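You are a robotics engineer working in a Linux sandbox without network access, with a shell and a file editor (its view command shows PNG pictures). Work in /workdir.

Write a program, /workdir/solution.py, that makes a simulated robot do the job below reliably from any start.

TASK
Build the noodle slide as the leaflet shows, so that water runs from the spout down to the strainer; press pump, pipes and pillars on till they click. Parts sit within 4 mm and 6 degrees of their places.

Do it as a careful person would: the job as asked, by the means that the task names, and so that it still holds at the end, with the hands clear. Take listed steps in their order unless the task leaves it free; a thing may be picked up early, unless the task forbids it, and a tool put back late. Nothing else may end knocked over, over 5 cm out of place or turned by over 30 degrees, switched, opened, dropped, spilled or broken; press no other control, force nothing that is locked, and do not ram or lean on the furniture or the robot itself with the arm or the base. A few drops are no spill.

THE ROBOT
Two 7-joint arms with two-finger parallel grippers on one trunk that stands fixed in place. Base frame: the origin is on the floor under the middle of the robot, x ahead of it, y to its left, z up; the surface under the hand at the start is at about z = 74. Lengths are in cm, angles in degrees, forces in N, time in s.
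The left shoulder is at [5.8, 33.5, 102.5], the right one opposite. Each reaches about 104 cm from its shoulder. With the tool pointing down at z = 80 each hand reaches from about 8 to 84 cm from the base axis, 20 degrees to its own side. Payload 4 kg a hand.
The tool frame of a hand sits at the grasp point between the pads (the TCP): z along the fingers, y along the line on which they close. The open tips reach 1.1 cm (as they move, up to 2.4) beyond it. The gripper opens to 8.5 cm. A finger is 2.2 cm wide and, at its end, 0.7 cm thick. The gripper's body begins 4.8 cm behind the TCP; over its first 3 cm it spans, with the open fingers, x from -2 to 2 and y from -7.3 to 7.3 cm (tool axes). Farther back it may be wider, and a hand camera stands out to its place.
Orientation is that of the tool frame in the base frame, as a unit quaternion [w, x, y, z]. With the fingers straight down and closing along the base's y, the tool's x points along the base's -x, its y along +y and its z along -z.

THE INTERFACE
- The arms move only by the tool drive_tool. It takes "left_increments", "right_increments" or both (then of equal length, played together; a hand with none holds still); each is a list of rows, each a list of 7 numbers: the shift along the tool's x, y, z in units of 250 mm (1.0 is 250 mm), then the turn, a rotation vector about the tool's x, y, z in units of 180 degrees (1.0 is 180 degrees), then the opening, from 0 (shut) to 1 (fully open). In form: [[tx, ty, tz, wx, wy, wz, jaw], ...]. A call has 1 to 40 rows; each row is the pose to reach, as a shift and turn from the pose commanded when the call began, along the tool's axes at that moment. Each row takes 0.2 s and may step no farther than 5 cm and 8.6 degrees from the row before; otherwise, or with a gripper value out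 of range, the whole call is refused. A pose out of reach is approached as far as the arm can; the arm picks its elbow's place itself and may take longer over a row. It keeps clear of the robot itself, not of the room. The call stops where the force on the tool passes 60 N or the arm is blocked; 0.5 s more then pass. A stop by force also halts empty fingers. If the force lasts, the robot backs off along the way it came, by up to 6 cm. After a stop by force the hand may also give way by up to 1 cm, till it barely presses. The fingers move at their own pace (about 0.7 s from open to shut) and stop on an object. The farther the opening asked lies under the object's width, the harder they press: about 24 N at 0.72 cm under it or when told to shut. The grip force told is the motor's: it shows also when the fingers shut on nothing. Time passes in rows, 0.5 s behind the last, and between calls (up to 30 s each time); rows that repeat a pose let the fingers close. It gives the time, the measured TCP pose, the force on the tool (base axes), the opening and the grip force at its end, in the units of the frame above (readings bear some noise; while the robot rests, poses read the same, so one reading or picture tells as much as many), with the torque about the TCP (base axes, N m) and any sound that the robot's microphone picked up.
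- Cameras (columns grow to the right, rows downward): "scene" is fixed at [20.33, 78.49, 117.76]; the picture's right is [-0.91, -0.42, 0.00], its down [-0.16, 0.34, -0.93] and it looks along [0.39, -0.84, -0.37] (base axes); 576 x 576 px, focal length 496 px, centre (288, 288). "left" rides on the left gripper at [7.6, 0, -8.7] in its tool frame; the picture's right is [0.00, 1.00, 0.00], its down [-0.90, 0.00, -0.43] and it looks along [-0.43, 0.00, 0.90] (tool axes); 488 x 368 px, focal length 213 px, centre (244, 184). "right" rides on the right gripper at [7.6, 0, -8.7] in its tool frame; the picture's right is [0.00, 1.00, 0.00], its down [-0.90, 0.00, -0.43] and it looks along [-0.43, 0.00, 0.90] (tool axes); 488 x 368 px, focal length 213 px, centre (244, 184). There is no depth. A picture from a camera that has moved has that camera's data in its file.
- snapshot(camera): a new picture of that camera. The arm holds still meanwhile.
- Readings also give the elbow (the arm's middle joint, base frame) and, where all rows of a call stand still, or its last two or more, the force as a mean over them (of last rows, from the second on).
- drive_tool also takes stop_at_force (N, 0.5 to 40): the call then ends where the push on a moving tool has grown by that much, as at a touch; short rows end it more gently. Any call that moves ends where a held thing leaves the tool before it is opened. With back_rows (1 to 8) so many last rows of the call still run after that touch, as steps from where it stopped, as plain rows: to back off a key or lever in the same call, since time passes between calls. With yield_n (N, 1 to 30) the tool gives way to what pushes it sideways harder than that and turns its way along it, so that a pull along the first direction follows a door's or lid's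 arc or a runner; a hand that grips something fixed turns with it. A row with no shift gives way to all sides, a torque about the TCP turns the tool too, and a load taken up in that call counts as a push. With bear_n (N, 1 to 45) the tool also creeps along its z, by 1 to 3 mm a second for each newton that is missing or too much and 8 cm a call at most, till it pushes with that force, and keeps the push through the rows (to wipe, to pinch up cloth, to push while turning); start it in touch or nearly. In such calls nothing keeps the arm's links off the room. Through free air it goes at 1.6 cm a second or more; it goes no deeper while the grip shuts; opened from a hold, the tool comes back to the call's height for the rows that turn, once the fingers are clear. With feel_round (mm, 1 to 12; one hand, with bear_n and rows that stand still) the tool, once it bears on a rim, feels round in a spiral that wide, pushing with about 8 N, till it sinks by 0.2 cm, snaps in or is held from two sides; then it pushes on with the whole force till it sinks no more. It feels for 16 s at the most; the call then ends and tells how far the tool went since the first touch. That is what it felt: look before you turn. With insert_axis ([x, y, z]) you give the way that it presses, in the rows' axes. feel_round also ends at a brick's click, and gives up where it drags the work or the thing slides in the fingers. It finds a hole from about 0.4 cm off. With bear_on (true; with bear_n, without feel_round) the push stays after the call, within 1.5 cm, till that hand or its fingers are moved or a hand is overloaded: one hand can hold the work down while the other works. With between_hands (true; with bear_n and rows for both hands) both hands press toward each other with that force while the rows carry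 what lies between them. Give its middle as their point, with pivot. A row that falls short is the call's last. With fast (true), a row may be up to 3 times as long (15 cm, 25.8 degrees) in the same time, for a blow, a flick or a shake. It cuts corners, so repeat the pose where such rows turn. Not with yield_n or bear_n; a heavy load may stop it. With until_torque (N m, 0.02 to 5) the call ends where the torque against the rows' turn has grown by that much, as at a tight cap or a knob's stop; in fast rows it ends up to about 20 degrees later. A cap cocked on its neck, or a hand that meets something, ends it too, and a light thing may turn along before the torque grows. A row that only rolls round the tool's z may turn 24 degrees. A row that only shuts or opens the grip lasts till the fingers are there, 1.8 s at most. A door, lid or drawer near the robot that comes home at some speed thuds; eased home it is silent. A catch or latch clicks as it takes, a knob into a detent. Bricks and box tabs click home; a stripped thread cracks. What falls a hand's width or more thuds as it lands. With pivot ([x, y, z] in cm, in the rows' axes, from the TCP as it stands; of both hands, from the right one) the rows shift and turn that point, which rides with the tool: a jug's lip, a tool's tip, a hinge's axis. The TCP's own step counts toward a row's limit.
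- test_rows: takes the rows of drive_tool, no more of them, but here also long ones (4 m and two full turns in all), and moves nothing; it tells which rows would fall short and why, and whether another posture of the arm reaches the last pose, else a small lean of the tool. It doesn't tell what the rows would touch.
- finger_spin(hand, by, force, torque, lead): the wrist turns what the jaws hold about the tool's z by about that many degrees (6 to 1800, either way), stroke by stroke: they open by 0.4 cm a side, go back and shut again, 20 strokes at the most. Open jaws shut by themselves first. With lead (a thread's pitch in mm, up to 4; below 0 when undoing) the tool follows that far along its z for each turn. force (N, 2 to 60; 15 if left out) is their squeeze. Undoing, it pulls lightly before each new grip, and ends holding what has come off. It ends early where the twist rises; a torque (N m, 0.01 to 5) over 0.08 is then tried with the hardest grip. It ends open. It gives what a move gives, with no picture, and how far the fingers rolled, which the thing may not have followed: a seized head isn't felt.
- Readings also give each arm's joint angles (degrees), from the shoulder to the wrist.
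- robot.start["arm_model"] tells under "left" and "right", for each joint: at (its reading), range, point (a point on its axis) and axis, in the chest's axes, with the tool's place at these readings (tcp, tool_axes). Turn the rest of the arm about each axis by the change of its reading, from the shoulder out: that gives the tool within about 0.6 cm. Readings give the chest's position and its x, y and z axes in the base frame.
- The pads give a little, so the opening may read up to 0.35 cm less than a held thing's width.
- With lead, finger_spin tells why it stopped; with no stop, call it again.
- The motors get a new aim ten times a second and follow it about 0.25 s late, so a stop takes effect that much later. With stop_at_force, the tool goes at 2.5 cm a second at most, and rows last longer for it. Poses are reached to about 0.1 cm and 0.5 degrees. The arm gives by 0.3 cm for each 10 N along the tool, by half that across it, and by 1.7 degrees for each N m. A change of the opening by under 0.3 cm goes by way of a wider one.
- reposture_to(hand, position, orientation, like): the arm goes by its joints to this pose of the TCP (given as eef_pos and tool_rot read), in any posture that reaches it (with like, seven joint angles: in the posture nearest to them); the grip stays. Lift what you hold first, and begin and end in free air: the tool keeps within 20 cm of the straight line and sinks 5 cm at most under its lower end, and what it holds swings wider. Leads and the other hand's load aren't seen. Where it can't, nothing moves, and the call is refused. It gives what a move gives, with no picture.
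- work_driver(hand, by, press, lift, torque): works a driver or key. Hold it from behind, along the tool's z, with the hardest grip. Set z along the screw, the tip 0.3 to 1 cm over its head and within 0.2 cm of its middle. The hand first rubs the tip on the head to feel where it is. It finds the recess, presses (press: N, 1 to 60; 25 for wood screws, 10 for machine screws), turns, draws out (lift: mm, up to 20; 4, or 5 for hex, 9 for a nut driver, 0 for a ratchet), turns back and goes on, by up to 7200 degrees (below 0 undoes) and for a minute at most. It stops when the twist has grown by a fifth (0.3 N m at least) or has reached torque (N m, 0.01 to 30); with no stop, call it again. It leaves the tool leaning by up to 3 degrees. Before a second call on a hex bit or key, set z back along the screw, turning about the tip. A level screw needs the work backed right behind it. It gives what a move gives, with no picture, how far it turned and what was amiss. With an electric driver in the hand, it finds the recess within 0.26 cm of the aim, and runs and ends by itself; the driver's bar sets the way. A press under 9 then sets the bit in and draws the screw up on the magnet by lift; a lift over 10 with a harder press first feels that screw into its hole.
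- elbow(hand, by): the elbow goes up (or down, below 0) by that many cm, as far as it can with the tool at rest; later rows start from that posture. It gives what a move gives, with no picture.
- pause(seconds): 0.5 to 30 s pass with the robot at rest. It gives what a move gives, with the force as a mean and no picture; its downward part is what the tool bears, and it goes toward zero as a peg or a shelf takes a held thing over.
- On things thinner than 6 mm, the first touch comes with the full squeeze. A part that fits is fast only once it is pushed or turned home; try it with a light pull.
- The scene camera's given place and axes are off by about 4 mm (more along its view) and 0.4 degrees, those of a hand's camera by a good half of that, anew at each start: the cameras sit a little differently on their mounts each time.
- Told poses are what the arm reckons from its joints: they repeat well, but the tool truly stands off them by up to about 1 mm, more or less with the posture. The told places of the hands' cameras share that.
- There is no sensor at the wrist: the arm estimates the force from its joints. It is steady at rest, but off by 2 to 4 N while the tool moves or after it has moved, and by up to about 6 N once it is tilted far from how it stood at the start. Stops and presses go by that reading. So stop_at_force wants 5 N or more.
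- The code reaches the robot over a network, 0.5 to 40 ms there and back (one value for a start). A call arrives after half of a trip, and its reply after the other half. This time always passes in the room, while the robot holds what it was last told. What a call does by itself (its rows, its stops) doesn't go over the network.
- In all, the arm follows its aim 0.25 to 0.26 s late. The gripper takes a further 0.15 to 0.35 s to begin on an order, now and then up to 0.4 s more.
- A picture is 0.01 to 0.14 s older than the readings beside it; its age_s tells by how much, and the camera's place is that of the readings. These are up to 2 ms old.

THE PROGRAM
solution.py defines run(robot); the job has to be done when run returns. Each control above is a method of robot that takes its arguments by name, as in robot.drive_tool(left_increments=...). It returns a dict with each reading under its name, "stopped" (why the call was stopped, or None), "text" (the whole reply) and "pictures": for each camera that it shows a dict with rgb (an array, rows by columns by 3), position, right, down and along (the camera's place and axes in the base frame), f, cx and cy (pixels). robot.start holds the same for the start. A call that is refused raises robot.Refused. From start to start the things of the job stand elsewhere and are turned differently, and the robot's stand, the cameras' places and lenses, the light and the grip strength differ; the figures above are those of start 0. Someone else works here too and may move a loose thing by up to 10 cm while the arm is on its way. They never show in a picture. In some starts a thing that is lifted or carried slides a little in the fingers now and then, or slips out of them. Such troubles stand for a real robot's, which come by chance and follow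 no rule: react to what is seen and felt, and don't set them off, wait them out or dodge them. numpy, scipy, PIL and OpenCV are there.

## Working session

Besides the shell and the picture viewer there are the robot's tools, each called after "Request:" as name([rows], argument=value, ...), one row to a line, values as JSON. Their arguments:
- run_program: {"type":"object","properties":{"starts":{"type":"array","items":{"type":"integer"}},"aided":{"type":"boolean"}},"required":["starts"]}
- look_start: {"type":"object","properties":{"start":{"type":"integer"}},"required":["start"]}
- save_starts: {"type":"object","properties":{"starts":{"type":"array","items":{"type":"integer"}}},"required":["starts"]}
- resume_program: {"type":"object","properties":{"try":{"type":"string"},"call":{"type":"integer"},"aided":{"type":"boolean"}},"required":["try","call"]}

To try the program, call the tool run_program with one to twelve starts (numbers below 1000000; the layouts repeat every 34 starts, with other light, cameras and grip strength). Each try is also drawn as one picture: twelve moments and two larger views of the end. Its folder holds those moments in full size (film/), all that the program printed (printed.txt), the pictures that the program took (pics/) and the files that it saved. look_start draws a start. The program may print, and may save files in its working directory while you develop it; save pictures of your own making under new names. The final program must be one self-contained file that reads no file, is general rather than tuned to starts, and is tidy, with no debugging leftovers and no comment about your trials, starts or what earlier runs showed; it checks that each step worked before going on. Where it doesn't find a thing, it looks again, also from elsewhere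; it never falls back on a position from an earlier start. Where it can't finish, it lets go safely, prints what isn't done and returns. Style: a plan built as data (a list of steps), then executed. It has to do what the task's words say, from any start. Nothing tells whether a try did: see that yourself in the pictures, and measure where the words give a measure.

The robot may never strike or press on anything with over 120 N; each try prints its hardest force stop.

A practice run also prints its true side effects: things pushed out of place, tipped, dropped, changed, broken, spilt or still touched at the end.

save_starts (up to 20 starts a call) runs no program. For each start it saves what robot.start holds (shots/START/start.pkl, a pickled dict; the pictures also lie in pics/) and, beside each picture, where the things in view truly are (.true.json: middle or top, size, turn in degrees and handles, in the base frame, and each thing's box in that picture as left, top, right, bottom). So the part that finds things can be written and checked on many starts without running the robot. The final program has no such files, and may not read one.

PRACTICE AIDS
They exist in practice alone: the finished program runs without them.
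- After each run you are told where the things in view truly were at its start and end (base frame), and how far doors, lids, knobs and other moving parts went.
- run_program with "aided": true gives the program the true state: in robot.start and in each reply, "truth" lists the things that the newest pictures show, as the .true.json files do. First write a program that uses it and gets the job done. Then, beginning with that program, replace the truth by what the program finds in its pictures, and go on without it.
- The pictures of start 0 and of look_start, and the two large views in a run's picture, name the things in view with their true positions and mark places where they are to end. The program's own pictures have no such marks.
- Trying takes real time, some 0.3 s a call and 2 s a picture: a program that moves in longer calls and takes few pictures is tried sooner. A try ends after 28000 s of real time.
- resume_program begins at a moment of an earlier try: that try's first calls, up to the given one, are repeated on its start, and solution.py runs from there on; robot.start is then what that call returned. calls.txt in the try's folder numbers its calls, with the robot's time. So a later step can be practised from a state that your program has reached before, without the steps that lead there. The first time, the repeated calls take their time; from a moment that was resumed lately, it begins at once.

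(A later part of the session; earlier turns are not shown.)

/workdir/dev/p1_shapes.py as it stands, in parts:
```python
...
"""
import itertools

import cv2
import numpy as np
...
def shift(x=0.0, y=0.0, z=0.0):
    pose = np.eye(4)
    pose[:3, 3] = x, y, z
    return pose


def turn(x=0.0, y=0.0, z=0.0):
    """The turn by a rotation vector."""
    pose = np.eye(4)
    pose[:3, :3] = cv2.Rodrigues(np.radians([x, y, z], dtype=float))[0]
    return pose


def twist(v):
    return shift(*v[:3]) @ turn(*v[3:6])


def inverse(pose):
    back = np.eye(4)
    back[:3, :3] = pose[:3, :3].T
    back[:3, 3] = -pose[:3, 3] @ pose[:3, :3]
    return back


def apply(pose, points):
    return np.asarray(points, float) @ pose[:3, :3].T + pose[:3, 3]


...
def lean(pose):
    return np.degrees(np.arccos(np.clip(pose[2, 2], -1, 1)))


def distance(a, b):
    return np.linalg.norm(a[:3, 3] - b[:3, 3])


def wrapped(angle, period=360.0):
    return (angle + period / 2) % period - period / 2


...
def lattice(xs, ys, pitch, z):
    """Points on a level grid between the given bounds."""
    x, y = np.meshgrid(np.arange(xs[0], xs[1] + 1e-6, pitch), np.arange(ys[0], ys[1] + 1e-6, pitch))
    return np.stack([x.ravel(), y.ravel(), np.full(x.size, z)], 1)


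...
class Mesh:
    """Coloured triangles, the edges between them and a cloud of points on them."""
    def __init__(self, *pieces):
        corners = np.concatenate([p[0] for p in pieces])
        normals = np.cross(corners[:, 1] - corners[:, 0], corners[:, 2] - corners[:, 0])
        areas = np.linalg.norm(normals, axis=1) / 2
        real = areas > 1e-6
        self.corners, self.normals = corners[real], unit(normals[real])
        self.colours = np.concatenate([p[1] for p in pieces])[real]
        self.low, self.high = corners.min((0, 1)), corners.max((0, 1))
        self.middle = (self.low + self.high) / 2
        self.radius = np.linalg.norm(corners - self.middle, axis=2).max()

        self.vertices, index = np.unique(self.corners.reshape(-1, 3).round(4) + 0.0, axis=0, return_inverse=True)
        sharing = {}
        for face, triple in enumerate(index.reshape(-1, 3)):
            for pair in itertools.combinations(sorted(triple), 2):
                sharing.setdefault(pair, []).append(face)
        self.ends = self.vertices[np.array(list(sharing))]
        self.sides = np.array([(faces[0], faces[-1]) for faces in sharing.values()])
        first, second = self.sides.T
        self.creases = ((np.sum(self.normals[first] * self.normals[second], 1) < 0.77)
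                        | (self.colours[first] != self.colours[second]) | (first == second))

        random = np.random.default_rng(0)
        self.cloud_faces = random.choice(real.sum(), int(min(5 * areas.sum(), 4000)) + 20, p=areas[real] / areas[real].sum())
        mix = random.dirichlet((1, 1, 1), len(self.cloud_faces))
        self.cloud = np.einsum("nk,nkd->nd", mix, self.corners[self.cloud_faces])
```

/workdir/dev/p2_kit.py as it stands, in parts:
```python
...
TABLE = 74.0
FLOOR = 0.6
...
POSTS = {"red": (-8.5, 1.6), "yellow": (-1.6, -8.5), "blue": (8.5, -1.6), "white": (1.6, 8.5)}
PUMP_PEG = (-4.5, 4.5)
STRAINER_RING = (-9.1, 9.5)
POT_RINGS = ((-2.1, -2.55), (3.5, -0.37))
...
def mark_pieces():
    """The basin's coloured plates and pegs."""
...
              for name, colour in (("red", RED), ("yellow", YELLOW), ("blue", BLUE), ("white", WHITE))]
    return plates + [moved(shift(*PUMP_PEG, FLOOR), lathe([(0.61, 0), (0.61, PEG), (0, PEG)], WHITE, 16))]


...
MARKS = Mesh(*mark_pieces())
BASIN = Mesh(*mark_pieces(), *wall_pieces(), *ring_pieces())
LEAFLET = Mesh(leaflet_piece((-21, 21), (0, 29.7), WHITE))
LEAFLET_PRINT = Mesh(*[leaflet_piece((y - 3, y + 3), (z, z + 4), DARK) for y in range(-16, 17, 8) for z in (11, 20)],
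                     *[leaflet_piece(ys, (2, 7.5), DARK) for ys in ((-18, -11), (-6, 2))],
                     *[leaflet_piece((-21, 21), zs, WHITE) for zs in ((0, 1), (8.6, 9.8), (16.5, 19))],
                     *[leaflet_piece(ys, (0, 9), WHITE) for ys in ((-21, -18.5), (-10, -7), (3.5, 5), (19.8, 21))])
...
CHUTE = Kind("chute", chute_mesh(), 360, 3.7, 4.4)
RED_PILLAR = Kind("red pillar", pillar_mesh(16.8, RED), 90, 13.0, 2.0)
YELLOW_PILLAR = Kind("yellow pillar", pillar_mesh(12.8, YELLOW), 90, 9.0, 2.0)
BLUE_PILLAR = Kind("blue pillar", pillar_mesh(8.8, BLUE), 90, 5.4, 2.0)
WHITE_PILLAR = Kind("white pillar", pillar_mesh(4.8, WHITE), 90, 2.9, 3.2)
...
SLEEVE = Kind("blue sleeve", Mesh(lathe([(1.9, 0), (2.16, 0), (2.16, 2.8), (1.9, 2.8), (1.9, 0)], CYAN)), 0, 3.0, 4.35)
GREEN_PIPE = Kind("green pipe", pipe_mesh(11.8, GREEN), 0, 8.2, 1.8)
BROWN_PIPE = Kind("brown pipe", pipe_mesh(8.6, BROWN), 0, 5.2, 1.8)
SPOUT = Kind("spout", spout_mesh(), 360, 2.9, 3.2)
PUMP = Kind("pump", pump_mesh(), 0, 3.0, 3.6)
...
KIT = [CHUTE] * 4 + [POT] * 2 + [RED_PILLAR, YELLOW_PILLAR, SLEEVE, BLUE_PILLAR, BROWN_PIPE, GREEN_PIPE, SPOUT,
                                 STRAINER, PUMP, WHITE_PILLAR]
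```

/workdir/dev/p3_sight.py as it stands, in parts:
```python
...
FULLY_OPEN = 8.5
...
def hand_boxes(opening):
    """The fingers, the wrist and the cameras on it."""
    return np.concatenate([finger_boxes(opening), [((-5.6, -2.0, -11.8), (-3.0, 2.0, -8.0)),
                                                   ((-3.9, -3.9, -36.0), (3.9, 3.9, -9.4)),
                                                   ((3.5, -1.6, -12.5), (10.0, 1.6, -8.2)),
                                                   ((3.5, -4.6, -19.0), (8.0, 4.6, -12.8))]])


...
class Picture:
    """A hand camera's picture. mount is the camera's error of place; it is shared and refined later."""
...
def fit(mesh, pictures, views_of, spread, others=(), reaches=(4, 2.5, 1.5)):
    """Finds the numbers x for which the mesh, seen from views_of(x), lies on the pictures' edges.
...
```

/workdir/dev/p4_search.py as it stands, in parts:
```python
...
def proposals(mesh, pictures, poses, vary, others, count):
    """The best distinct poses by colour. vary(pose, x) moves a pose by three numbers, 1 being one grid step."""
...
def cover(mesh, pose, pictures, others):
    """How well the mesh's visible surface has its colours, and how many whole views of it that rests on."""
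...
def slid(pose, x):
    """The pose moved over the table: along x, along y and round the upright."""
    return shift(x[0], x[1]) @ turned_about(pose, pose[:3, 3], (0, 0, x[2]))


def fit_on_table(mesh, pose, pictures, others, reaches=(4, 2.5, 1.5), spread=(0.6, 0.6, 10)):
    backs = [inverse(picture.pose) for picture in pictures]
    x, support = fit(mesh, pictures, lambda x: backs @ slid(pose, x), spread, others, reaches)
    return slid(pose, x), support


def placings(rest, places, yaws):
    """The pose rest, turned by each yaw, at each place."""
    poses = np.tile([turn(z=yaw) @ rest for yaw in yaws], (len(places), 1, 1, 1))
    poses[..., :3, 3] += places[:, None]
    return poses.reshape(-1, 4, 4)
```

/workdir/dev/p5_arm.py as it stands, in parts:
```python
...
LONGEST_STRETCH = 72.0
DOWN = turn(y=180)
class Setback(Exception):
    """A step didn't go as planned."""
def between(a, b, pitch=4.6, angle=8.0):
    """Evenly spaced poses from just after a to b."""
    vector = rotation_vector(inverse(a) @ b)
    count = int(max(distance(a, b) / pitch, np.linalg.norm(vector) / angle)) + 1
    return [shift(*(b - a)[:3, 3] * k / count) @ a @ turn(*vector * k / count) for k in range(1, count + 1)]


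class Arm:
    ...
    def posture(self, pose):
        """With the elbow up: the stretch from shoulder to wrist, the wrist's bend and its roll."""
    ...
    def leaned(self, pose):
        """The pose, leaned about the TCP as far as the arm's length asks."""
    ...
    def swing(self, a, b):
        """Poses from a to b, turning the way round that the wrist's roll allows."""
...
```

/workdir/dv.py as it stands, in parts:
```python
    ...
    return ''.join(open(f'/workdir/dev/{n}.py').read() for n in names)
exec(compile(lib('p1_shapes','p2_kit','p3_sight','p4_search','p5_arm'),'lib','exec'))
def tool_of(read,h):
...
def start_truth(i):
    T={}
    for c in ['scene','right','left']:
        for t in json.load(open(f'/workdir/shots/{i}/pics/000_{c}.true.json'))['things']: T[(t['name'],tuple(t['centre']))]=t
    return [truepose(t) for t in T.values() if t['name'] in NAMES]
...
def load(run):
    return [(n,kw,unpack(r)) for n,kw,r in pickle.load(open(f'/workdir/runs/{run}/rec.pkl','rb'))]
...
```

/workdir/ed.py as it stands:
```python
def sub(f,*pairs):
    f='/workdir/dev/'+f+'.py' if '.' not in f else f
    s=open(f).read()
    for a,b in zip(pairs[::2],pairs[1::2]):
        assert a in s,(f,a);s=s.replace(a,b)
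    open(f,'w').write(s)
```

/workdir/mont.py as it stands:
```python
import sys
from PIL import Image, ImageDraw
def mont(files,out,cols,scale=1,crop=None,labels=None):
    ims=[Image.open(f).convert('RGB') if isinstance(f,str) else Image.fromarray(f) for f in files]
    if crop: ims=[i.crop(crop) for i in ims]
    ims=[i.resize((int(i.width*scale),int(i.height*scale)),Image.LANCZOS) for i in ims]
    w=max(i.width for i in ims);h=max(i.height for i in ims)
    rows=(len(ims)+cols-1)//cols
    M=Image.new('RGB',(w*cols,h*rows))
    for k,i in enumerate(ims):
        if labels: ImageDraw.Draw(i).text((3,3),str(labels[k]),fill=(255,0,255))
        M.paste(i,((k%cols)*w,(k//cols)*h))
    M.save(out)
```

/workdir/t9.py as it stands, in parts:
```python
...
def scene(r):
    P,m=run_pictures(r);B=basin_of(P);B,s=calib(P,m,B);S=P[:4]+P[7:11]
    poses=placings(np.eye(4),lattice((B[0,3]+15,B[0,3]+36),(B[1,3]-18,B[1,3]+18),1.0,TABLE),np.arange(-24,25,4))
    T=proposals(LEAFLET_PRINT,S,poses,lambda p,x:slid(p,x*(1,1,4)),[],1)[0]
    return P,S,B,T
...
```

```bash
cd /workdir; python - <<'E'
from ed import sub
sub('p1_shapes',"import itertools\n","import itertools\nfrom collections import namedtuple\n")
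s=open('dev/p2_kit.py').read()
s+='''

# ---------------------------------------------------------------- the plan

Step = namedtuple("Step", "text kind place depth clicks")


def at(spot, z=FLOOR, yaw=0.0):
    """A place in the basin's frame."""
    return shift(*spot, z) @ turn(z=yaw)


# depth is how far the part slides from first touch to its seat.
PLAN = [
    Step("press the pump onto the round peg", PUMP, at(PUMP_PEG), 1.0, True),
    Step("slip the blue sleeve over the pump", SLEEVE, at(PUMP_PEG), 3.5, False),
    Step("set a red pot into the near ring", POT, at(POT_RINGS[0]), 0.6, False),
    Step("set a red pot into the far ring", POT, at(POT_RINGS[1]), 0.6, False),
    Step("set the strainer into the large ring", STRAINER, at(STRAINER_RING), 0.6, False),
    Step("press the green pipe onto the pump", GREEN_PIPE, at(PUMP_PEG, 4.1), 1.3, True),
    Step("press the white pillar onto the white peg", WHITE_PILLAR, at(POSTS["white"]), 1.0, True),
    Step("press the blue pillar onto the blue peg", BLUE_PILLAR, at(POSTS["blue"]), 1.0, True),
    Step("press the yellow pillar onto the yellow peg", YELLOW_PILLAR, at(POSTS["yellow"]), 1.0, True),
    Step("press the red pillar onto the red peg", RED_PILLAR, at(POSTS["red"]), 1.0, True),
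    Step("set a chute on the white pillar", CHUTE, at(POSTS["white"], 4.0, 180), 1.3, False),
    Step("set a chute on the blue pillar", CHUTE, at(POSTS["blue"], 8.0, 90), 1.3, False),
    Step("set a chute on the yellow pillar", CHUTE, at(POSTS["yellow"], 12.0, 0), 1.3, False),
    Step("set a chute on the red pillar", CHUTE, at(POSTS["red"], 16.0, -90), 1.3, False),
    Step("press the brown pipe onto the green pipe", BROWN_PIPE, at(PUMP_PEG, 14.6), 1.3, True),
    Step("set the spout on the brown pipe, over the top chute", SPOUT, at(PUMP_PEG, 21.9, 135), 1.3, False),
]
'''
open('dev/p2_kit.py','w').write(s)
sub('p1_shapes','''        self.cloud = np.einsum("nk,nkd->nd", mix, self.corners[self.cloud_faces])
''','''        self.cloud = np.einsum("nk,nkd->nd", mix, self.corners[self.cloud_faces])
        self.points = np.concatenate([self.cloud, self.vertices])
''')
E
cat > dev/p6_scene.py <<'E'


# ---------------------------------------------------------------- what stands where

Match = namedtuple("Match", "quality pose")
SURE = 0.09
TABLE_X, TABLE_Y = (-25, 38), (-54, 52)


def judged(mesh, pose, support, pictures, others):
    share, views = cover(mesh, pose, pictures, others)
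    return Match(support * share * views / (views + 0.3), pose)


def matched(mesh, pose, pictures, others):
    """The pose fitted to the pictures by sliding it, and how well it then agrees with them."""
    return judged(mesh, *fit_on_table(mesh, pose, pictures, others), pictures, others)


def best(matches):
    return max(matches, key=lambda match: match.quality)


class Part:
    """pose is None while it isn't known where the part is; step is the step that has seated it."""

    def __init__(self, kind):
        self.kind, self.pose, self.step = kind, None, None


class Scene:
    def __init__(self):
        self.basin, self.leaflet = None, None
        self.parts = [Part(kind) for kind in KIT]

    def solids(self, without=None):
        things = [(BASIN, self.basin), (LEAFLET, self.leaflet)] + [(p.kind.mesh, p.pose) for p in self.parts if p is not without]
        return [(mesh, pose) for mesh, pose in things if pose is not None]

    def points(self, without=None):
        return np.float32(np.concatenate([apply(pose, mesh.points) for mesh, pose in self.solids(without)]))

    def loose(self, kind=None):
        return [part for part in self.parts if part.step is None and kind in (None, part.kind)]

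    def in_basin(self, points, margin=0.0):
        return (np.abs(apply(inverse(self.basin), points)[..., :2]) < np.add((14.0, 14.8), margin)).all(-1)

    def table_places(self, pitch):
        """Points on the table and on the basin's floor, before the leaflet."""
        places = lattice(self.basin[0, 3] + TABLE_X, self.basin[1, 3] + TABLE_Y, pitch, TABLE)
        places[self.in_basin(places), 2] += FLOOR
        if self.leaflet is None:
            return places
        behind = apply(inverse(self.leaflet), places)
        return places[(behind[:, 0] < 0) | (np.abs(behind[:, 1]) > 21)]

    def set_basin(self, pose):
        self.basin = pose
        for part in self.parts:
            if part.step:
                part.pose = pose @ part.step.place

    def find_basin(self, pictures):
        poses = placings(np.eye(4), lattice((35, 85), (-30, 30), 1.0, TABLE), np.arange(-30, 31, 5))
        found = best([matched(MARKS, pose, pictures, []) for pose in
                      proposals(MARKS, pictures, poses, lambda pose, x: slid(pose, x * (1, 1, 5)), [], 3)])
        if found.quality < SURE:
            raise Setback("the basin isn't to be seen")
        self.set_basin(found.pose)

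    def track_basin(self, pictures, without=None):
        """Refits the basin by its marks and the parts that are fast on it. Returns the fit's support."""
        fast = [part for part in self.parts if part.step and part.step.clicks]
        mesh = Mesh(*mark_pieces(), *[(apply(p.step.place, p.kind.mesh.corners), p.kind.mesh.colours) for p in fast])
        others = [(m, pose) for m, pose in self.solids(without) if not any(pose is part.pose for part in fast)]
        pose, support = fit_on_table(mesh, self.basin, pictures, others, spread=(0.15, 0.15, 0.2))
        if support > 0.2:
            self.set_basin(pose)
        return support

    def calibrate(self, arms, pictures):
        """Fits both cameras' mounts and the basin's place together."""
        hands = [[arm.mount is picture.mount for arm in arms].index(True) for picture in pictures]

        def views_of(x):
            return [inverse(picture.told @ twist(x[6 * hand:])) @ slid(self.basin, x[12:]) for picture, hand in zip(pictures, hands)]

        x, _ = fit(MARKS, pictures, views_of, ([0.2] * 3 + [0.3] * 3) * 2 + [0.5, 0.5, 1], self.solids()[1:], (5, 3, 2, 1.5))
        arms[0].mount[:], arms[1].mount[:] = x[:6], x[6:12]
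        self.set_basin(slid(self.basin, x[12:]))

    def find_leaflet(self, pictures):
        x, y = self.basin[:2, 3]
        poses = placings(np.eye(4), lattice((x + 15, x + 38), (y - 20, y + 20), 1.0, TABLE), np.arange(-24, 25, 4))
        self.leaflet = proposals(LEAFLET_PRINT, pictures, poses, lambda pose, x: slid(pose, x * (1, 1, 4)), [], 1)[0]

    def search(self, part, pictures, places):
        """The best match for the part standing upright at one of the places."""
        kind, others = part.kind, self.solids(part)
        poses = placings(np.eye(4), places[::3], np.arange(0, 180, 15)) if kind is CHUTE else placings(np.eye(4), places, [0])
        spins = {CHUTE: (0, 180), SPOUT: range(0, 360, 24)}.get(kind, (0, 30, 60) if kind.period else (0,))
        return best([matched(kind.mesh, pose @ turn(z=spin), pictures, others) for spin, pose in itertools.product(
            spins, proposals(kind.mesh, pictures, poses, lambda pose, x: slid(pose, x * (1, 1, 12)), others, 4))])

    def find_parts(self, pictures):
        """Confirms the loose parts where they were and searches for the others."""
        for part in self.loose():
            if part.pose is not None:
                found = matched(part.kind.mesh, part.pose, pictures, self.solids(part))
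                part.pose = found.pose if found.quality > SURE else None
        places = self.table_places(1.0)
        for part in self.loose():
            if part.pose is None:
                found = self.search(part, pictures, places[~self.in_basin(places, 1)])
                part.pose = found.pose if found.quality > SURE else None

    def follow_parts(self, picture):
        """Notices the loose parts in view that have been moved, and finds them again if it can."""
        for part in self.loose():
            if part.pose is not None:
                share, views = cover(part.kind.mesh, part.pose, [picture], self.solids(part))
                if views > 0.5 and share < 0.25:
                    places = self.table_places(0.7)
                    found = self.search(part, [picture], places[np.linalg.norm(places - part.pose[:3, 3], axis=1) < 13])
                    part.pose = found.pose if found.quality > 1.5 * SURE else None
E
cat > dev/p7_plan.py <<'E'


# ---------------------------------------------------------------- choosing grips and ways

Transfer = namedtuple("Transfer", "cost arm part grip pick_spin place_spin")
APPROACH = 7.0
SPARE_OPENING = 1.5


def clearance(boxes, pose, points):
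    """The least distance, up to 4 cm, from boxes at a pose to the points."""
    local = (points - np.float32(pose[:3, 3])) @ np.float32(pose[:3, :3])
    local = local[((local > boxes[:, 0].min(0) - 4) & (local < boxes[:, 1].max(0) + 4)).all(1)]
    gaps = np.maximum(np.maximum(boxes[:, :1] - local, local - boxes[:, 1:]), 0)
    return np.sqrt(np.sum(gaps ** 2, 2).min(initial=16.0))


def lowest(boxes, pose):
    return pose[2, 3] + np.minimum(boxes[:, 0] * pose[2, :3], boxes[:, 1] * pose[2, :3]).sum(1).min()


def opening_for(kind):
    return min(kind.width + SPARE_OPENING, FULLY_OPEN)


def spins(kind):
    """The turns about its own axis after which a part looks the same."""
    return np.arange(0, 360, kind.period or 15)


def backed(pose, by=APPROACH):
    return pose @ shift(z=-by)


def grips(kind):
    """(cost, tool pose in the part's frame), the plainest first."""
    yaws = {CHUTE: (0, 180), SPOUT: (0, 15, -15, 30, -30, 180, 165, 195, 150, 210)}.get(kind, (0,))
    rolls = (0, 8, -8, 16, -16, 24, -24) if kind is CHUTE else (0,)
    found = [(abs(pitch) / 12 + abs(roll) / 5 + abs(wrapped(yaw, 180)) / 60,
              shift(z=kind.height) @ turn(z=yaw) @ turn(y=pitch) @ turn(x=roll) @ DOWN)
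             for yaw in yaws for roll in rolls for pitch in range(-48, 49, 6)]
    return sorted(found, key=lambda grip: grip[0])


def strain(arm, pose):
    """How awkward the pose is for the arm; infinite where it is out of reach."""
    stretch, bend, roll = arm.posture(pose)
    if stretch > LONGEST_STRETCH or not 12 < bend < 110 or abs(roll) > 148 or pose[1, 3] * arm.side < -28:
        return np.inf
    return max(0, abs(roll) - 110) / 30 + max(0, 25 - bend) / 8 + max(0, stretch - 70) / 2 + abs(roll) / 400


def crowding(arm, pose, boxes, ground, points):
    """How tight the hand's way to the pose is; infinite where it would touch something."""
    gap = 4.0 if lowest(boxes, pose) > ground + 0.25 else 0.0
    way = [backed(pose, by) for by in (0, 2, 4.5, APPROACH)] + [shift(z=z) @ backed(pose) for z in (4, 9, 15)]
    for step in way + [shift(z=z) @ pose for z in (3, 7)]:
        if gap < 0.25:
            return np.inf
        gap = min(gap, clearance(boxes, arm.leaned(step), points))
    return 3 * max(0, 1.6 - gap) ** 2 if gap >= 0.25 else np.inf


def best_spin(scene, arm, kind, pose, grip, points, limit=np.inf):
    """(cost, spin): the best way to have the hand at the grip on a part at this pose."""
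    ground = TABLE + FLOOR * scene.in_basin(pose[:3, 3])
    boxes = hand_boxes(opening_for(kind))
    near = points[np.linalg.norm(points[:, :2] - pose[:2, 3], axis=1) < 36]
    choice = limit, None
    for cost, spin in sorted((strain(arm, pose @ turn(z=spin) @ grip), spin) for spin in spins(kind)):
        if cost >= choice[0]:
            break
        cost += crowding(arm, pose @ turn(z=spin) @ grip, boxes, ground, near)
        if cost < choice[0]:
            choice = cost, spin
    return choice


def plan_transfer(scene, arms, parts, goal, limit=np.inf):
    """The easiest way to bring one of the parts to the goal in one grip, or None."""
    choice = None
    for part in parts:
        points = scene.points(part)
        for (cost, grip), arm in itertools.product(grips(part.kind), arms):
            if cost >= limit:
                break
            if min(strain(arm, goal @ turn(z=spin) @ grip) for spin in spins(part.kind)) + cost >= limit:
                continue
            pick, pick_spin = best_spin(scene, arm, part.kind, part.pose, grip, points, limit - cost)
            if pick_spin is not None:
                place, place_spin = best_spin(scene, arm, part.kind, goal, grip, points, limit - cost - pick)
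                if place_spin is not None:
                    limit = cost + pick + place
                    choice = Transfer(limit, arm, part, grip, pick_spin, place_spin)
    return choice


def plan_way(arm, goal, points, load=None, floor=0.0):
    """Three legs to the goal: up, across at the least height that is clear, and down.

    load is the held part's mesh and its pose in the tool frame.
    """
    bodies = [(hand_boxes(max(arm.opening, arm.width)), np.eye(4))]
    if load:
        bodies.append((np.array([(load[0].low, load[0].high)]), load[1]))
    for height in np.arange(min(max(arm.tool[2, 3], goal[2, 3], floor), 120), 126, 2.0):
        start, end = (shift(z=height - pose[2, 3]) @ pose for pose in (arm.tool, goal))
        across = [arm.leaned(start)] + arm.swing(start, end)
        dense = [pose for a, b in zip(across, across[1:]) for pose in between(a, b, 2.3)]
        if all(clearance(boxes, pose @ offset, points) > 2.4 and lowest(boxes, pose @ offset) > TABLE + 2
               for pose in dense for boxes, offset in bodies):
            up, down = ([arm.leaned(pose) for pose in between(a, b, 3.0)] for a, b in ((arm.tool, start), (end, goal)))
            return [leg for leg in (up, across[1:], down) if len(leg) > 1 or leg is down or distance(arm.tool, leg[0]) > 1]
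    raise Setback("there is no clear way")
E
sed -i "s/'p4_search','p5_arm')/'p4_search','p5_arm','p6_scene','p7_plan')/" dv.py
cat > t11.py <<'E'
from dv import *
BAS={0:(56.5,-3),1:(56.5,-8),2:(51.5,2),3:(51.5,2),4:(61.5,-3),5:(56.5,-3),6:(51.5,-8),7:(61.5,-8),8:(56.5,-8),9:(56.5,7),10:(51.5,-3),11:(51.5,7),12:(51.5,-8),13:(51.5,7),14:(56.5,-8),15:(66.5,2),16:(61.5,-3),17:(56.5,7),18:(61.5,-13),19:(51.5,-3)}
def true_scene(i):
    s=pickle.load(open(f'shots/{i}/start.pkl','rb'))
    class R: start=s
    arms=[Arm(R,'left'),Arm(R,'right')];sc=Scene();sc.basin=shift(*BAS[i],74)
    sc.find_leaflet([Picture(s['pictures'][h],8.5,np.zeros(6)) for h in('left','right')])
    for k,T in start_truth(i):
        [p for p in sc.parts if p.kind is KIND[k] and p.pose is None][0].pose=T
    return sc,arms
if __name__=='__main__':
  for i in map(int,sys.argv[1:]):
    sc,arms=true_scene(i);t=time.time();out=[]
    for st in PLAN:
        ps=[p for p in sc.loose(st.kind) if p.pose is not None]
        if not ps: out.append('?');continue
        tr=plan_transfer(sc,arms,ps,sc.basin@st.place);p=tr.part if tr else ps[0]
        out.append(f'{tr.arm.name[0]}{lean(tr.grip@DOWN):.0f}'+(f'({tr.cost:.0f})' if tr.cost>3 else '') if tr else 'NONE'+str(p.pose[:2,3].round()))
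        p.step=st;sc.set_basin(sc.basin)
    print(i,(sc.leaflet-sc.basin)[:2,3].round(),' '.join(out),round(time.time()-t))
E
(python t11.py 0 1 2 3 4 5 6 7 8 9 & python t11.py 10 11 12 13 14 15 16 17 18 19; wait) 2>&1 | sort -n
```

```text
0 [38. -9.] l0 r0 r0 r6 r6(5) r0 r6(5) r0 r0 l0 r0 l6 l0 l0 r12(6) r0 7
1 [20. -0.] r6 l0 r0 r0 r6(5) r0 r12(3) r0 r0 r0 r0 r12 l6 l0 r0 l0 4
2 [22.  8.] l0 r6 l0 r6 r24(5) r0 r12(8) r0 r0 r0 l0 l6 l0 l0 r0 r0 5
3 [25. -4.] r6 l0 r0 r0 l0(5) r0 NONE[ 68. -30.] r0 r0 r0 l0 l0 l0 l0 r0 r0 6
4 [28.  7.] r6 r0 r0 r18 r6(5) r0 r0 r0 r0 r0 l0 l18(6) l6 l12 r0 r0 7
5 [38. 13.] r6 r0 r0 r0 r24(5) r0 r0 r18 r0 r12 r0 l6 l0 l0 r0 l6 5
6 [25. -2.] l0 r0 r0 r6 r6(5) r0 l0(5) r0 r0 r0 r0 l0 r0(4) l0 r0 r0 8
7 [25. 14.] r0 r0 r0 r6 r6(5) r0 r0 r12 r0 r24(3) l0 r0 l18 l0 r0(3) l0 5
8 [30. -4.] r0 r0 r0 r0 r24(5) r0 r6 r6 r12 r0 l18 r0(4) l6(6) l0 r0 r0 7
9 [24.  2.] r6 r0 r0 r0 l0(5) r0 NONE[ 80. -17.] r6 r0 r6 l0 l0 l0 l12 r0 l0 5
10 [23.  3.] l0 r6 r0 r6 r24(5) r0 r0 l0 r0 r0 l6 l0 l0 l0 r0(3) r0 7
11 [25. -4.] r6 l0 r0 r6 r6(5) r0 l0 r0 l6 l0 l0 l0 NONE[50. 39.] l0 r0 l24 7
12 [27. -6.] r12 r0 r0 l0 r6(5) r0 r0 r30(5) r0 r0 l0 l6 l0 l0 r0 r0 4
13 [25. -3.] l0 l0 r0 l0 r6(5) r0 r0 r0 r0 l0 l0 l0 l0 l0 r0 l18 5
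14 [ 25. -10.] r6 l0 r0 r0 r24(5) r0 r0 r0 r0 r0 l0 r0 NONE[54. 21.] l0 r0 l0 7
15 [26.  7.] r0 r0 r0 r24 l6(4) r0 NONE[ 75. -25.] r18 r0 r0 l0 l17(6) l6(5) l0 r6(4) l0 6
16 [30.  8.] l0 r18 r0 r6 r6(5) r0 r0 r0 r6 r0 l0 r24(4) l12 l0 r0 l0 6
17 [26. -1.] r0 l0 r0 r0 l6(4) r0 r0 r6 r12 r0 l0 l0 l0 l6 r0 r0 6
18 [27.  4.] r0 r0 r0 r0 r6(4) r0 r0 r6 r30(3) r0 l0 r0 r0 l6 r0 r0(4) 6
19 [22. -6.] l0 l0 r0 r6 r6(5) r0 l0 r6 r0 r0 l0 l0 l0(3) l0 r0(4) r0 8
```

```bash
cd /workdir && ls . dev runs && cat dev/p1_shapes.py dev/p2_kit.py
```

```text
.:
dev
dv.py
ed.py
lab_start.pkl
mont.py
mount0.pkl
pics
runs
shots
solution.py
start0
t1.py
t10.py
t11.py
t2.py
t3.py
t4.py
t5.py
t6.py
t7.py
t8.py
t9.py
util.py
v

dev:
base.py
e1.py
e2.py
e3.py
e4.py
e5.py
p1_shapes.py
p2_kit.py
p3_old.py
p3_sight.py
p4_search.py
p5_arm.py
p6_scene.py
p7_plan.py
rec.py

runs:
002_start1
003_start0
004_start0
005_start0
006_start0
007_start0
009_start15
010_start12
010_start16
010_start18
010_start2
010_start4
010_start7
010_start9
"""Builds the noodle slide in the order of its leaflet.

Every part is known as a small mesh. The hand cameras find the parts by fitting these meshes to
their pictures, a planner chooses hand, grip and path by reach and clearance, and each step of
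PLAN is checked by feel and by sight before the next one begins. Lengths in cm, angles in degrees.
"""
import itertools
from collections import namedtuple

import cv2
import numpy as np
from scipy.spatial.transform import Rotation

# ---------------------------------------------------------------- poses (4 x 4 matrices)

UP = np.array([0.0, 0.0, 1.0])


def shift(x=0.0, y=0.0, z=0.0):
    pose = np.eye(4)
    pose[:3, 3] = x, y, z
    return pose


def turn(x=0.0, y=0.0, z=0.0):
    """The turn by a rotation vector."""
    pose = np.eye(4)
    pose[:3, :3] = cv2.Rodrigues(np.radians([x, y, z], dtype=float))[0]
    return pose


def twist(v):
    return shift(*v[:3]) @ turn(*v[3:6])


def inverse(pose):
    back = np.eye(4)
    back[:3, :3] = pose[:3, :3].T
    back[:3, 3] = -pose[:3, 3] @ pose[:3, :3]
    return back


def apply(pose, points):
    return np.asarray(points, float) @ pose[:3, :3].T + pose[:3, 3]


def rotation_vector(pose):
    return Rotation.from_matrix(pose[:3, :3]).as_rotvec(degrees=True)


def turned_about(pose, point, vector):
    return shift(*point) @ turn(*vector) @ shift(*-np.asarray(point)) @ pose


def heading(pose):
    return np.degrees(np.arctan2(pose[1, 0] - pose[0, 1], pose[0, 0] + pose[1, 1]))


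def lean(pose):
    return np.degrees(np.arccos(np.clip(pose[2, 2], -1, 1)))


def distance(a, b):
    return np.linalg.norm(a[:3, 3] - b[:3, 3])


def wrapped(angle, period=360.0):
    return (angle + period / 2) % period - period / 2


def unit(v):
    return v / (np.linalg.norm(v, axis=-1, keepdims=True) + 1e-12)


def lattice(xs, ys, pitch, z):
    """Points on a level grid between the given bounds."""
    x, y = np.meshgrid(np.arange(xs[0], xs[1] + 1e-6, pitch), np.arange(ys[0], ys[1] + 1e-6, pitch))
    return np.stack([x.ravel(), y.ravel(), np.full(x.size, z)], 1)


# ---------------------------------------------------------------- meshes

DARK, WHITE, RED, YELLOW, BLUE, CYAN, GREEN, LIME, BROWN, TAN, PALE = range(11)


def lathe(profile, colour, sides=24, arc=360.0, start=0.0):
    """Triangles swept by a profile of (radius, height) that runs outward, up and inward."""
    angles = np.radians(start + np.linspace(0, arc, sides + 1))
    rings = np.array([[(r * np.cos(a), r * np.sin(a), z) for a in angles] for r, z in profile])
    a, b, c, d = rings[:-1, :-1], rings[:-1, 1:], rings[1:, 1:], rings[1:, :-1]
    triangles = np.stack([np.stack([a, b, c], 2), np.stack([a, c, d], 2)], 2).reshape(-1, 3, 3)
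    return triangles, np.repeat(np.broadcast_to(colour, len(profile) - 1), 2 * sides)


def square(profile, colour):
    """The same with a square section; the profile gives half widths."""
    return lathe([(r * np.sqrt(2), z) for r, z in profile], colour, 4, start=45)


def block(low, high, colour):
    triangles, colours = square([(0, 0), (0.5, 0), (0.5, 1), (0, 1)], colour)
    return (triangles + (0.5, 0.5, 0)) * np.subtract(high, low) + low, colours


def moved(pose, piece):
    return apply(pose, piece[0]), piece[1]


class Mesh:
    """Coloured triangles, the edges between them and a cloud of points on them."""

    def __init__(self, *pieces):
        corners = np.concatenate([p[0] for p in pieces])
        normals = np.cross(corners[:, 1] - corners[:, 0], corners[:, 2] - corners[:, 0])
        areas = np.linalg.norm(normals, axis=1) / 2
        real = areas > 1e-6
        self.corners, self.normals = corners[real], unit(normals[real])
        self.colours = np.concatenate([p[1] for p in pieces])[real]
        self.low, self.high = corners.min((0, 1)), corners.max((0, 1))
        self.middle = (self.low + self.high) / 2
        self.radius = np.linalg.norm(corners - self.middle, axis=2).max()

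        self.vertices, index = np.unique(self.corners.reshape(-1, 3).round(4) + 0.0, axis=0, return_inverse=True)
        sharing = {}
        for face, triple in enumerate(index.reshape(-1, 3)):
            for pair in itertools.combinations(sorted(triple), 2):
                sharing.setdefault(pair, []).append(face)
        self.ends = self.vertices[np.array(list(sharing))]
        self.sides = np.array([(faces[0], faces[-1]) for faces in sharing.values()])
        first, second = self.sides.T
        self.creases = ((np.sum(self.normals[first] * self.normals[second], 1) < 0.77)
                        | (self.colours[first] != self.colours[second]) | (first == second))

        random = np.random.default_rng(0)
        self.cloud_faces = random.choice(real.sum(), int(min(5 * areas.sum(), 4000)) + 20, p=areas[real] / areas[real].sum())
        mix = random.dirichlet((1, 1, 1), len(self.cloud_faces))
        self.cloud = np.einsum("nk,nkd->nd", mix, self.corners[self.cloud_faces])
        self.points = np.concatenate([self.cloud, self.vertices])


# ---------------------------------------------------------------- the kit

TABLE = 74.0
FLOOR = 0.6
PEG = 1.0
POSTS = {"red": (-8.5, 1.6), "yellow": (-1.6, -8.5), "blue": (8.5, -1.6), "white": (1.6, 8.5)}
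PUMP_PEG = (-4.5, 4.5)
STRAINER_RING = (-9.1, 9.5)
POT_RINGS = ((-2.1, -2.55), (3.5, -0.37))


def pillar_mesh(height, colour):
    shoulder = height - 1.3
    return Mesh(square([(0, 0), (1.58, 0), (1.58, 1.8), (0.98, 1.8), (0.98, shoulder), (0.68, shoulder),
                        (0.68, height - 0.05), (0, height - 0.05)], [colour] * 3 + [TAN] * 2 + [colour] * 2))


def pipe_mesh(height, colour):
    shoulder = height - 1.3
    return Mesh(lathe([(0, 0), (1.35, 0), (1.35, 1.5), (0.9, 2.0), (0.9, shoulder), (0.62, shoulder), (0.62, height),
                       (0.42, height), (0.42, shoulder), (0, shoulder)], [colour] * 7 + [DARK] * 2, 20))


def pump_mesh():
    return Mesh(lathe([(0, 0), (1.82, 0), (1.82, 3.25), (1.6, 3.48), (0.63, 3.48), (0.63, 4.78), (0.42, 4.78),
                       (0.42, 3.5), (0, 3.5)], [WHITE] * 6 + [DARK] * 2))


def cup_mesh(foot, rim, colour, rim_colour):
    return Mesh(lathe([(0, 0), (foot, 0), (foot, 0.75), (rim, 4), (rim - 0.22, 4), (foot - 0.22, 0.4), (0, 0.4)],
                      [colour] * 3 + [rim_colour] + [colour] * 2, 28))


def chute_mesh():
    """Water runs along +x; the socket stands at the origin."""
    back, wall, mouth, outer, inner = -9.25, -8.95, 9.0, 2.2, 1.95
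    trough = [lathe([(0, back), (outer, back), (outer, mouth), (inner, mouth), (inner, wall), (0, wall)],
                    [GREEN, GREEN, LIME, LIME, GREEN], 12, 180, -90),
              block((0, -outer, back), (0.01, outer, wall), GREEN)]
    trough += [block((0, side, wall), (0.01, side + outer - inner, mouth), GREEN) for side in (-outer, inner)]
    return Mesh(*[moved(shift(z=4.1) @ turn(y=94.1), piece) for piece in trough],
                block((-1.95, -1.4, 0), (1.95, 1.4, 1.5), GREEN))


def spout_mesh():
    """The nozzle points along +x; the cap stands at the origin."""
    def tube(a, b):
        way = np.subtract(b, a)
        pose = shift(*a) @ turn(y=np.degrees(np.arctan2(way[0], way[2])))
        return moved(pose, lathe([(0.47, 0), (0.47, np.linalg.norm(way))], PALE, 12))

    bends = [(1.6, 0, 2.4), (5.0, 0, 2.4), (5.56, 0, 2.16), (5.8, 0, 1.6), (5.8, 0, 0.7)]
    return Mesh(lathe([(0, 0), (1.61, 0), (1.61, 2.8), (1.3, 3.18), (0, 3.18)], GREEN),
                *[tube(a, b) for a, b in zip(bends, bends[1:])])


def mark_pieces():
    """The basin's coloured plates and pegs."""
    plates = [moved(shift(*POSTS[name], FLOOR), square([(1.94, 0), (0.68, 0), (0.68, PEG), (0, PEG)], colour))
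              for name, colour in (("red", RED), ("yellow", YELLOW), ("blue", BLUE), ("white", WHITE))]
    return plates + [moved(shift(*PUMP_PEG, FLOOR), lathe([(0.61, 0), (0.61, PEG), (0, PEG)], WHITE, 16))]


def wall_pieces():
    x, y = 14.0, 14.8
    return [block((*low, 0), (*high, 3.55), DARK) for low, high in
            (((-x, -y), (0.4 - x, y)), ((x - 0.4, -y), (x, y)), ((-x, -y), (x, 0.4 - y)), ((-x, y - 0.4), (x, y)))]


def ring_pieces():
    return [moved(shift(*place, FLOOR), lathe([(inner + 0.35, 0), (inner + 0.35, 0.55), (inner, 0.55), (inner, 0)], DARK))
            for place, inner in ((STRAINER_RING, 2.95), (POT_RINGS[0], 2.35), (POT_RINGS[1], 2.35))]


def leaflet_piece(ys, zs, colour):
    return moved(turn(y=27), block((0, ys[0], zs[0]), (0.1, ys[1], zs[1]), colour))


MARKS = Mesh(*mark_pieces())
BASIN = Mesh(*mark_pieces(), *wall_pieces(), *ring_pieces())
LEAFLET = Mesh(leaflet_piece((-21, 21), (0, 29.7), WHITE))
LEAFLET_PRINT = Mesh(*[leaflet_piece((y - 3, y + 3), (z, z + 4), DARK) for y in range(-16, 17, 8) for z in (11, 20)],
                     *[leaflet_piece(ys, (2, 7.5), DARK) for ys in ((-18, -11), (-6, 2))],
                     *[leaflet_piece((-21, 21), zs, WHITE) for zs in ((0, 1), (8.6, 9.8), (16.5, 19))],
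                     *[leaflet_piece(ys, (0, 9), WHITE) for ys in ((-21, -18.5), (-10, -7), (3.5, 5), (19.8, 21))])


class Kind:
    """A sort of part. It looks the same after a turn by period (0: after any turn), and it is
    gripped with the TCP at height over its foot, where it is width wide."""

    def __init__(self, name, mesh, period, height, width):
        self.name, self.mesh, self.period, self.height, self.width = name, mesh, period, height, width


CHUTE = Kind("chute", chute_mesh(), 360, 3.7, 4.4)
RED_PILLAR = Kind("red pillar", pillar_mesh(16.8, RED), 90, 13.0, 2.0)
YELLOW_PILLAR = Kind("yellow pillar", pillar_mesh(12.8, YELLOW), 90, 9.0, 2.0)
BLUE_PILLAR = Kind("blue pillar", pillar_mesh(8.8, BLUE), 90, 5.4, 2.0)
WHITE_PILLAR = Kind("white pillar", pillar_mesh(4.8, WHITE), 90, 2.9, 3.2)
POT = Kind("red pot", cup_mesh(2.2, 2.48, RED, RED), 0, 3.5, 4.95)
STRAINER = Kind("strainer", cup_mesh(2.83, 3.87, TAN, PALE), 0, 4.2, 7.75)
SLEEVE = Kind("blue sleeve", Mesh(lathe([(1.9, 0), (2.16, 0), (2.16, 2.8), (1.9, 2.8), (1.9, 0)], CYAN)), 0, 3.0, 4.35)
GREEN_PIPE = Kind("green pipe", pipe_mesh(11.8, GREEN), 0, 8.2, 1.8)
BROWN_PIPE = Kind("brown pipe", pipe_mesh(8.6, BROWN), 0, 5.2, 1.8)
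SPOUT = Kind("spout", spout_mesh(), 360, 2.9, 3.2)
PUMP = Kind("pump", pump_mesh(), 0, 3.0, 3.6)

# The easiest to tell come first.
KIT = [CHUTE] * 4 + [POT] * 2 + [RED_PILLAR, YELLOW_PILLAR, SLEEVE, BLUE_PILLAR, BROWN_PIPE, GREEN_PIPE, SPOUT,
                                 STRAINER, PUMP, WHITE_PILLAR]


# ---------------------------------------------------------------- the plan

Step = namedtuple("Step", "text kind place depth clicks")


def at(spot, z=FLOOR, yaw=0.0):
    """A place in the basin's frame."""
    return shift(*spot, z) @ turn(z=yaw)


# depth is how far the part slides from first touch to its seat.
PLAN = [
    Step("press the pump onto the round peg", PUMP, at(PUMP_PEG), 1.0, True),
    Step("slip the blue sleeve over the pump", SLEEVE, at(PUMP_PEG), 3.5, False),
    Step("set a red pot into the near ring", POT, at(POT_RINGS[0]), 0.6, False),
    Step("set a red pot into the far ring", POT, at(POT_RINGS[1]), 0.6, False),
    Step("set the strainer into the large ring", STRAINER, at(STRAINER_RING), 0.6, False),
    Step("press the green pipe onto the pump", GREEN_PIPE, at(PUMP_PEG, 4.1), 1.3, True),
    Step("press the white pillar onto the white peg", WHITE_PILLAR, at(POSTS["white"]), 1.0, True),
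    Step("press the blue pillar onto the blue peg", BLUE_PILLAR, at(POSTS["blue"]), 1.0, True),
    Step("press the yellow pillar onto the yellow peg", YELLOW_PILLAR, at(POSTS["yellow"]), 1.0, True),
    Step("press the red pillar onto the red peg", RED_PILLAR, at(POSTS["red"]), 1.0, True),
    Step("set a chute on the white pillar", CHUTE, at(POSTS["white"], 4.0, 180), 1.3, False),
    Step("set a chute on the blue pillar", CHUTE, at(POSTS["blue"], 8.0, 90), 1.3, False),
    Step("set a chute on the yellow pillar", CHUTE, at(POSTS["yellow"], 12.0, 0), 1.3, False),
    Step("set a chute on the red pillar", CHUTE, at(POSTS["red"], 16.0, -90), 1.3, False),
    Step("press the brown pipe onto the green pipe", BROWN_PIPE, at(PUMP_PEG, 14.6), 1.3, True),
    Step("set the spout on the brown pipe, over the top chute", SPOUT, at(PUMP_PEG, 21.9, 135), 1.3, False),
]
```

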